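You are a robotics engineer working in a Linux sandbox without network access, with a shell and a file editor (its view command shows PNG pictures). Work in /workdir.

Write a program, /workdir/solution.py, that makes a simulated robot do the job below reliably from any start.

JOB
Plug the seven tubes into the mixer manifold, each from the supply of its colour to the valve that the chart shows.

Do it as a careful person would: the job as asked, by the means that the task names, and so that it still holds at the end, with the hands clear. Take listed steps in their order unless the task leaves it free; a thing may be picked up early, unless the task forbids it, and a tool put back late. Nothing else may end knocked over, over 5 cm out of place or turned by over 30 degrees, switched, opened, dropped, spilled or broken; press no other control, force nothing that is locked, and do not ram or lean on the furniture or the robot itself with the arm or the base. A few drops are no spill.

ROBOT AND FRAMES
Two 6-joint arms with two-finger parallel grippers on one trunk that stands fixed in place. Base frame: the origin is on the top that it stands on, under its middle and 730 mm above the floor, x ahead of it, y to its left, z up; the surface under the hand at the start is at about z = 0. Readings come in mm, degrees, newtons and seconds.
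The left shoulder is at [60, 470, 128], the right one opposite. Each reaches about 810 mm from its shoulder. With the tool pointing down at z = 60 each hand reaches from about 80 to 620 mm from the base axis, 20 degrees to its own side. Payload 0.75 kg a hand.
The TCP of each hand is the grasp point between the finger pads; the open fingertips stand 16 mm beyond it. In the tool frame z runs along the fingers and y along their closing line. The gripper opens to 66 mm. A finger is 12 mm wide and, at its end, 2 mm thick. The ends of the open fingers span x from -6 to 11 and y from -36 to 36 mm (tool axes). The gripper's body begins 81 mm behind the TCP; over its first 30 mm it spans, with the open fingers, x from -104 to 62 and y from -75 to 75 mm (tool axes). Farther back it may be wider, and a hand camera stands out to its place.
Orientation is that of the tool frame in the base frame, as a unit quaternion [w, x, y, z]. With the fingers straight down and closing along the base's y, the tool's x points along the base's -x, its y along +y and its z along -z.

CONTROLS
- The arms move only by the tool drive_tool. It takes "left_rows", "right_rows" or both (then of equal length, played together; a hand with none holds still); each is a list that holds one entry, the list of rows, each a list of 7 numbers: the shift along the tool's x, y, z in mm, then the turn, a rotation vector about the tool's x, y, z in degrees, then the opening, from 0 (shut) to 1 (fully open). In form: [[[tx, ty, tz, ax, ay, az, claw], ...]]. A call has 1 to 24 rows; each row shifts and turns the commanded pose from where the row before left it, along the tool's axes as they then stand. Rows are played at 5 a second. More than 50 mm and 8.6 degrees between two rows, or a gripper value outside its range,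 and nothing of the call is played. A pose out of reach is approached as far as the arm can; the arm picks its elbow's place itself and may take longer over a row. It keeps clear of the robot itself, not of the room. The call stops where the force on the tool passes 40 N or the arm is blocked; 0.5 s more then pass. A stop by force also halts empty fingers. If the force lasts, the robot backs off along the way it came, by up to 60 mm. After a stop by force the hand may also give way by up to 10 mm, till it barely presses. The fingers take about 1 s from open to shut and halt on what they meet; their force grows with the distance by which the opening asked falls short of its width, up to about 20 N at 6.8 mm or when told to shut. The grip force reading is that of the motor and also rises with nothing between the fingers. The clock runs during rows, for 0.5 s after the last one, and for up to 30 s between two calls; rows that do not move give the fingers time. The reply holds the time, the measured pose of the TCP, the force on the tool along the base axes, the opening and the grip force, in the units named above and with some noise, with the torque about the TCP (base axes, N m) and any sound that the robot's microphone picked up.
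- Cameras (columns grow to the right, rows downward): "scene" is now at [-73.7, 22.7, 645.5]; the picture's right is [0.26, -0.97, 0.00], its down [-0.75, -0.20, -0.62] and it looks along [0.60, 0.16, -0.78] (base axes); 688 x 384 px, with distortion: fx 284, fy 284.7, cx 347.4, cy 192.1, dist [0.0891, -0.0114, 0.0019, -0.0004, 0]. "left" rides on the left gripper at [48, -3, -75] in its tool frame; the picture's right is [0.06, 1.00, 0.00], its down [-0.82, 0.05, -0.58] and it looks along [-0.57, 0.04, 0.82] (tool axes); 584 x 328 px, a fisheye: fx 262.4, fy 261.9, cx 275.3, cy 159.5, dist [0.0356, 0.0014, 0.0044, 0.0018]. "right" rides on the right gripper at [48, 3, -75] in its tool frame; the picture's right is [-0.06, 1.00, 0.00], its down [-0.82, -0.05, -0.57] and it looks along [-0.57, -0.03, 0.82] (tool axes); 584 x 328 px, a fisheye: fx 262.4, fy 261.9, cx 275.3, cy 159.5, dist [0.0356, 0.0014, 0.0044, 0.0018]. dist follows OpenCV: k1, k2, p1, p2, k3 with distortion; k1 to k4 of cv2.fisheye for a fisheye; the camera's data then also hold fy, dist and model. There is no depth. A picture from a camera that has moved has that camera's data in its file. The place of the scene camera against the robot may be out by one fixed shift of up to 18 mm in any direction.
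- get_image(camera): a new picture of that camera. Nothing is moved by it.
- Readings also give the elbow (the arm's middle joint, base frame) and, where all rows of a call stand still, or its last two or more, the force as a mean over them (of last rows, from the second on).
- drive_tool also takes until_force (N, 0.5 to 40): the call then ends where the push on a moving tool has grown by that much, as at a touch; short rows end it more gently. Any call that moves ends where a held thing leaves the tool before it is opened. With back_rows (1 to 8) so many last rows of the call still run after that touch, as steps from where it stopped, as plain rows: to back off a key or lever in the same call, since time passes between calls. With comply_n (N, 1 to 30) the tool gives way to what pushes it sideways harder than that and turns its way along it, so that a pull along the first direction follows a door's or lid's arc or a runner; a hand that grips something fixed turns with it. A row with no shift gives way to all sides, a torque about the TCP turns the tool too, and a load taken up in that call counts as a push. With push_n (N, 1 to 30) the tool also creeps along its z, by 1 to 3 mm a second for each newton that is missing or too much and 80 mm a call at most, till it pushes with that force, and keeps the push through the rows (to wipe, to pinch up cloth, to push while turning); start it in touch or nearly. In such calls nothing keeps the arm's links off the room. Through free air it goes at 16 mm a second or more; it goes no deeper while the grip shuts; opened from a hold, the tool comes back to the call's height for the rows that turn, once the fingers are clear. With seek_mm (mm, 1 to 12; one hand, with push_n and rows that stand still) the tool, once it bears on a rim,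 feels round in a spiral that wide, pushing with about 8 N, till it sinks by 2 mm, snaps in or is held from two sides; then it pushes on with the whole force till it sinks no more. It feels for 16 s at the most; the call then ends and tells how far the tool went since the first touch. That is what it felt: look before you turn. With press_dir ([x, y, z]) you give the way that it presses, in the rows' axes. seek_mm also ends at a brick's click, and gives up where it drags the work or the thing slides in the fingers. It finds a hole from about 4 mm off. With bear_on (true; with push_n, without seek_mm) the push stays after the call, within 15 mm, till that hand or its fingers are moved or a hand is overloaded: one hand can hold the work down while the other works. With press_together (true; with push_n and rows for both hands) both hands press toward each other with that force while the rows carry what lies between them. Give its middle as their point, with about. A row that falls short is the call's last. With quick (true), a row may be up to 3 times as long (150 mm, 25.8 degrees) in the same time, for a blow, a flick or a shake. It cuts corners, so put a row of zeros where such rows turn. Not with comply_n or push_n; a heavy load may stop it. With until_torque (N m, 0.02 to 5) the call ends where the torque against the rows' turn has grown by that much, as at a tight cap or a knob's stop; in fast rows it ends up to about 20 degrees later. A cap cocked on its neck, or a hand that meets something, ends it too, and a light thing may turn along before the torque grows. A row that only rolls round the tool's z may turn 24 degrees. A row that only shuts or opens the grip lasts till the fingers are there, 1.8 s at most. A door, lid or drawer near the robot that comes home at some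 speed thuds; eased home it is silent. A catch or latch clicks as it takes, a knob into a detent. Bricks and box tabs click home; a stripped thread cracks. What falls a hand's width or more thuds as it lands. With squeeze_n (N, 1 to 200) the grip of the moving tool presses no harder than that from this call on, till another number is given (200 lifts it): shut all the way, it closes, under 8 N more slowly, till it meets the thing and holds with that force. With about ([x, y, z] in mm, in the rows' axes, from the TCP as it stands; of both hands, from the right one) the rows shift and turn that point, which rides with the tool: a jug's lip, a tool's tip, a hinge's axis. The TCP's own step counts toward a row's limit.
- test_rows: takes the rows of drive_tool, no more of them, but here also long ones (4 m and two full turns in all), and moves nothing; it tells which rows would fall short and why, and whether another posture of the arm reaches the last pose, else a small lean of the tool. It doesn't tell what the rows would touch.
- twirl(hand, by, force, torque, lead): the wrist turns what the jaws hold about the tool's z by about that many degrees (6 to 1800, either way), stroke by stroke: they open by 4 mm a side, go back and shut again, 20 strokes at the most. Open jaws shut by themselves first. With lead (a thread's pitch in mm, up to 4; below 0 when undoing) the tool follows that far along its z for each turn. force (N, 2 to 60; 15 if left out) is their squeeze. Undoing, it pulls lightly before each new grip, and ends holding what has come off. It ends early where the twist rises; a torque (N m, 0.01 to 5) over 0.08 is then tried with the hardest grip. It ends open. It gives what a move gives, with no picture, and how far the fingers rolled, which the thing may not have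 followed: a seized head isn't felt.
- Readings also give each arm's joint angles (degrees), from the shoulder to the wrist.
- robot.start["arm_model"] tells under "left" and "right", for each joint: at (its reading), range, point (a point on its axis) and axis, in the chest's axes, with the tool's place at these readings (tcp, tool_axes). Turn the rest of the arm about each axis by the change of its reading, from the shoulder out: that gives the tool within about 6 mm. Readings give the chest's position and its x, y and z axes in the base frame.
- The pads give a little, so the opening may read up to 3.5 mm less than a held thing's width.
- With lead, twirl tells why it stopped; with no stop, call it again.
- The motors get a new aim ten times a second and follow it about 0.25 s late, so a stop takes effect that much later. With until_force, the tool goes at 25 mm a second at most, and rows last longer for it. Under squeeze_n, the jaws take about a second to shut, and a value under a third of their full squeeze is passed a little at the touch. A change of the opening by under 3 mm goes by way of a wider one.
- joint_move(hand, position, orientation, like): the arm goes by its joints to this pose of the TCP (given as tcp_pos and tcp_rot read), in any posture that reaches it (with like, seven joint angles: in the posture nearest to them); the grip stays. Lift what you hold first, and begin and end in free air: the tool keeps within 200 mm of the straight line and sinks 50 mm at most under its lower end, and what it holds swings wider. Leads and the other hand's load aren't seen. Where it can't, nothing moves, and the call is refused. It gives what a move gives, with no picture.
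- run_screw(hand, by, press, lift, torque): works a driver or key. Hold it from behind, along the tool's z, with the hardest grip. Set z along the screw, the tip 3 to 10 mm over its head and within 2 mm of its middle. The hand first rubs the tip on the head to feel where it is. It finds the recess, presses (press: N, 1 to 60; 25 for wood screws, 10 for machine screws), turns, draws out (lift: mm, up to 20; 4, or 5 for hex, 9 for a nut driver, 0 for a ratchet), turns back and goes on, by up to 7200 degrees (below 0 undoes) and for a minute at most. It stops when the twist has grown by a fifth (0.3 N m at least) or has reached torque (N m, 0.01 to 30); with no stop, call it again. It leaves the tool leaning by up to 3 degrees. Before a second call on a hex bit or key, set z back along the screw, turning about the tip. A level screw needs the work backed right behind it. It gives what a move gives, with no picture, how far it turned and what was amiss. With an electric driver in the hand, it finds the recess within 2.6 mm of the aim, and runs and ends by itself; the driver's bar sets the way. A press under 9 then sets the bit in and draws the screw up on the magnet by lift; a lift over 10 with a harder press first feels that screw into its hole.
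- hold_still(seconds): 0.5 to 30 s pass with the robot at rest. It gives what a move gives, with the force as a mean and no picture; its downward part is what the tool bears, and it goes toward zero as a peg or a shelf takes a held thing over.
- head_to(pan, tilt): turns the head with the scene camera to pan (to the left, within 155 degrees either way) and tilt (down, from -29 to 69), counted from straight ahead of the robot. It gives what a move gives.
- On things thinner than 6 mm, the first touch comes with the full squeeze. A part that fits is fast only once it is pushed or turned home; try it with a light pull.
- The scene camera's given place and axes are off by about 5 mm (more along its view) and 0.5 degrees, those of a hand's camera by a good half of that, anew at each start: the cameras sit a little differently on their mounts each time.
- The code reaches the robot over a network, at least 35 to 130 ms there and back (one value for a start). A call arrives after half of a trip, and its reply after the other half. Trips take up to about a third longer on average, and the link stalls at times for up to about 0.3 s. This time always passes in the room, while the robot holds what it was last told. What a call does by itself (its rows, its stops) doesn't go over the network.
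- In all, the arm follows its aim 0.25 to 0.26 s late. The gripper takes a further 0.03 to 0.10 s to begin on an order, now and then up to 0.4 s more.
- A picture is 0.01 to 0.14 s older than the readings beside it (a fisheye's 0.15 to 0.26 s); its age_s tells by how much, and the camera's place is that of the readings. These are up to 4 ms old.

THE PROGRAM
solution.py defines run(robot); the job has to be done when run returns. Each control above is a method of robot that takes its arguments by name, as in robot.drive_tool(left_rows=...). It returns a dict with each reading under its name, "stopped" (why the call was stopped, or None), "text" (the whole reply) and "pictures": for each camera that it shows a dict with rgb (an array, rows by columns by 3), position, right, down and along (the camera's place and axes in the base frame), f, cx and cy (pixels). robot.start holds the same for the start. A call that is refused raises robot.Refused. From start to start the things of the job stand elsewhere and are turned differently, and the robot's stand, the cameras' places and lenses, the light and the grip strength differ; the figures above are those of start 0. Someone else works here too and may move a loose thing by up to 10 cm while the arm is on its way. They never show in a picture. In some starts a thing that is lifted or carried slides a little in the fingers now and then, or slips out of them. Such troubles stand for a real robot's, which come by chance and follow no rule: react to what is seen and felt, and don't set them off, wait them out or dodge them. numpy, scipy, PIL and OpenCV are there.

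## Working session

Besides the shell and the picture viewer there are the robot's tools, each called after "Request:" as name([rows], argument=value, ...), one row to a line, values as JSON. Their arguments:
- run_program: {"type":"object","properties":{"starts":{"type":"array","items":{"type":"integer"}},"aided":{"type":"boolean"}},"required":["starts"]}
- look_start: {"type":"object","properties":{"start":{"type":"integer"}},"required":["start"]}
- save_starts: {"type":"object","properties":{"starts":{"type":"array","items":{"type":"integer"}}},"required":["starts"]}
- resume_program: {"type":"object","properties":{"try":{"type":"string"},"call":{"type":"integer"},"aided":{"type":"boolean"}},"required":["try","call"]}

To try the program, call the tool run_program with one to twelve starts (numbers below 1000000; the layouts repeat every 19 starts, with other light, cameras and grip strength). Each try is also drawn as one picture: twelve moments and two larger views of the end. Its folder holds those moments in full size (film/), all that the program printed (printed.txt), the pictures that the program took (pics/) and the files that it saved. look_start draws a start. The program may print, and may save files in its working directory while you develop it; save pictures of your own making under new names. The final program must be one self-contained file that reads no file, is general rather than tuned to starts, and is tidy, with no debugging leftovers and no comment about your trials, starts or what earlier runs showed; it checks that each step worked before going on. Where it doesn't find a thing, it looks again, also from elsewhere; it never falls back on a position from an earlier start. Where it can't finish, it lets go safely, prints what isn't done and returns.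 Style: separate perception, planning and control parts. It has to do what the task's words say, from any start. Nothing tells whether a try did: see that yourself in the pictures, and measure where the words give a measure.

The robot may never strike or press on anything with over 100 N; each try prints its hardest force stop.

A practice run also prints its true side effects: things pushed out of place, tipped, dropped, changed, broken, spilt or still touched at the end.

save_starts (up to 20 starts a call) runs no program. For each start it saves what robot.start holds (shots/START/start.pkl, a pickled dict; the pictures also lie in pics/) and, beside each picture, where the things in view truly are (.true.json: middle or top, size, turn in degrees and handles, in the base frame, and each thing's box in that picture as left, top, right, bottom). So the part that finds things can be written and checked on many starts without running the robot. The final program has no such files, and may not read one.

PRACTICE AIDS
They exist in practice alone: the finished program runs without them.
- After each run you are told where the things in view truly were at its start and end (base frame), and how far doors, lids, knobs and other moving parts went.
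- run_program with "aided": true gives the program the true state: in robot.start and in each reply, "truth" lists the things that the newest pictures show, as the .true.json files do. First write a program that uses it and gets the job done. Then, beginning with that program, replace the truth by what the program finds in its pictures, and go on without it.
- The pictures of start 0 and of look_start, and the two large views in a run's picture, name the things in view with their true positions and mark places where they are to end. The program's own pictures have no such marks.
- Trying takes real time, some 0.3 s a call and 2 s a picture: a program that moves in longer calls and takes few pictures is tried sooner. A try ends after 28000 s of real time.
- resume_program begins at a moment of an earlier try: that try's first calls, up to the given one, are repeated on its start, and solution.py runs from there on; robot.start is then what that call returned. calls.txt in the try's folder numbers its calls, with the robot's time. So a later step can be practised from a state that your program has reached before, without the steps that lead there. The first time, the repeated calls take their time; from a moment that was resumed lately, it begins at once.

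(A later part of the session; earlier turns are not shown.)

View /workdir/v/a.png

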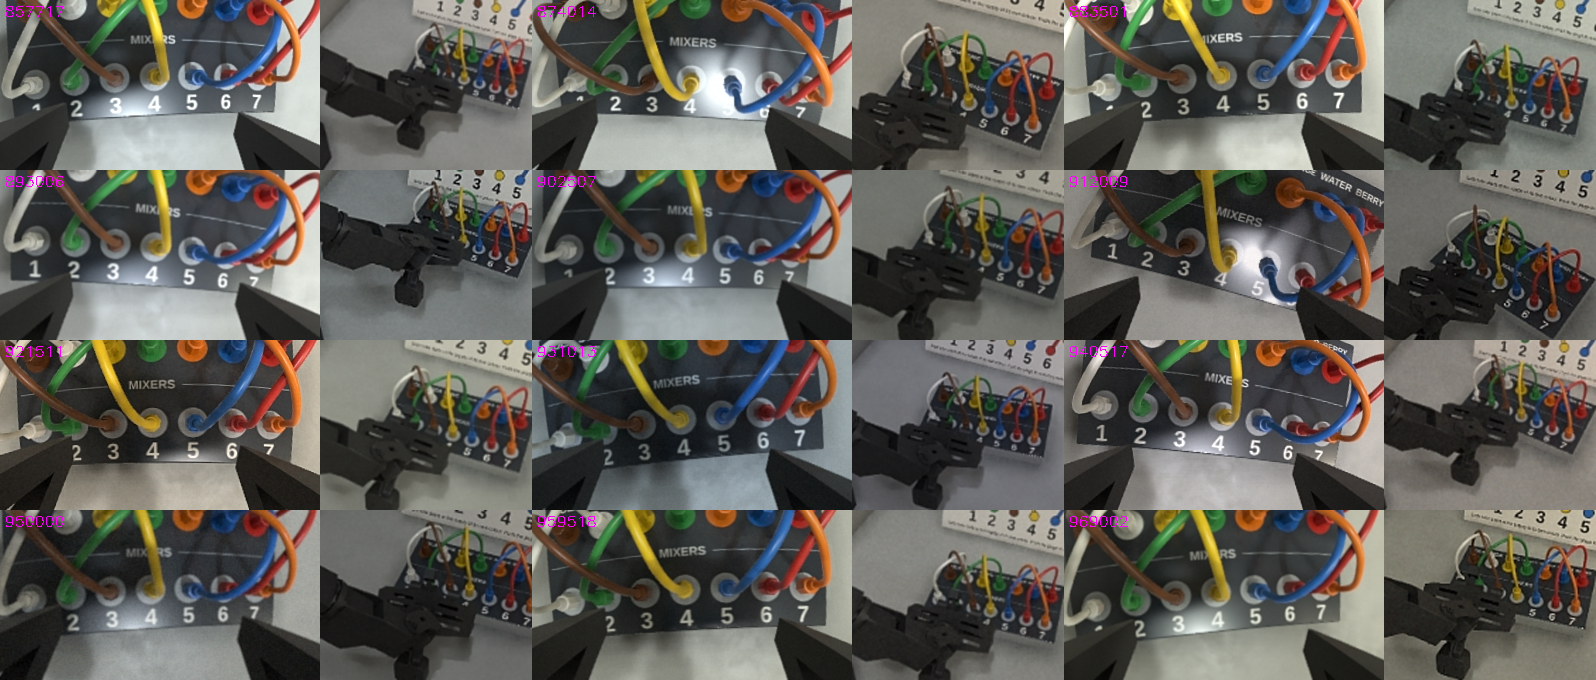

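View /workdir/runs/070_start874014/film.png

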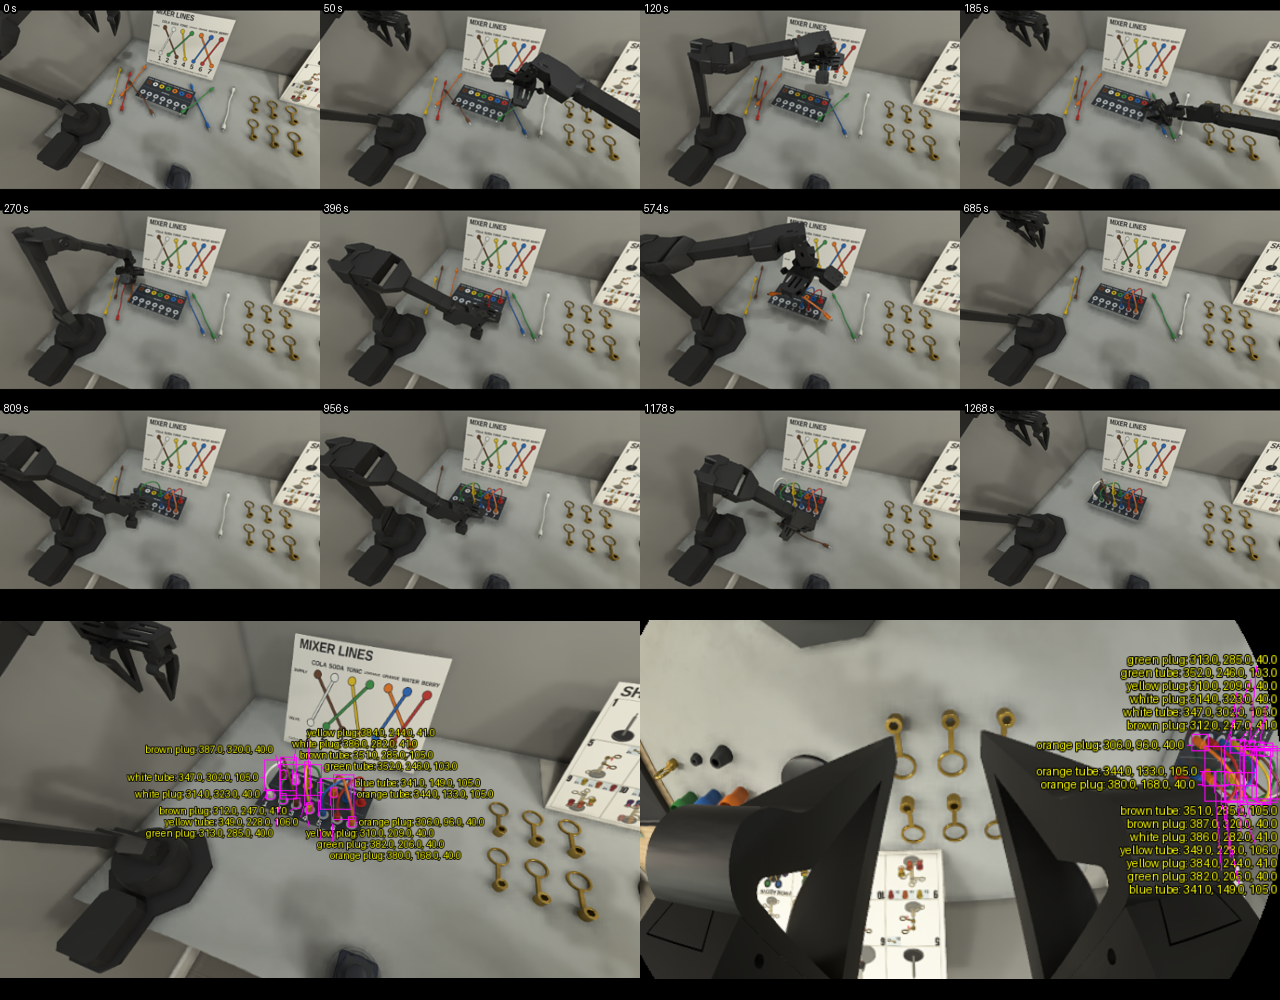

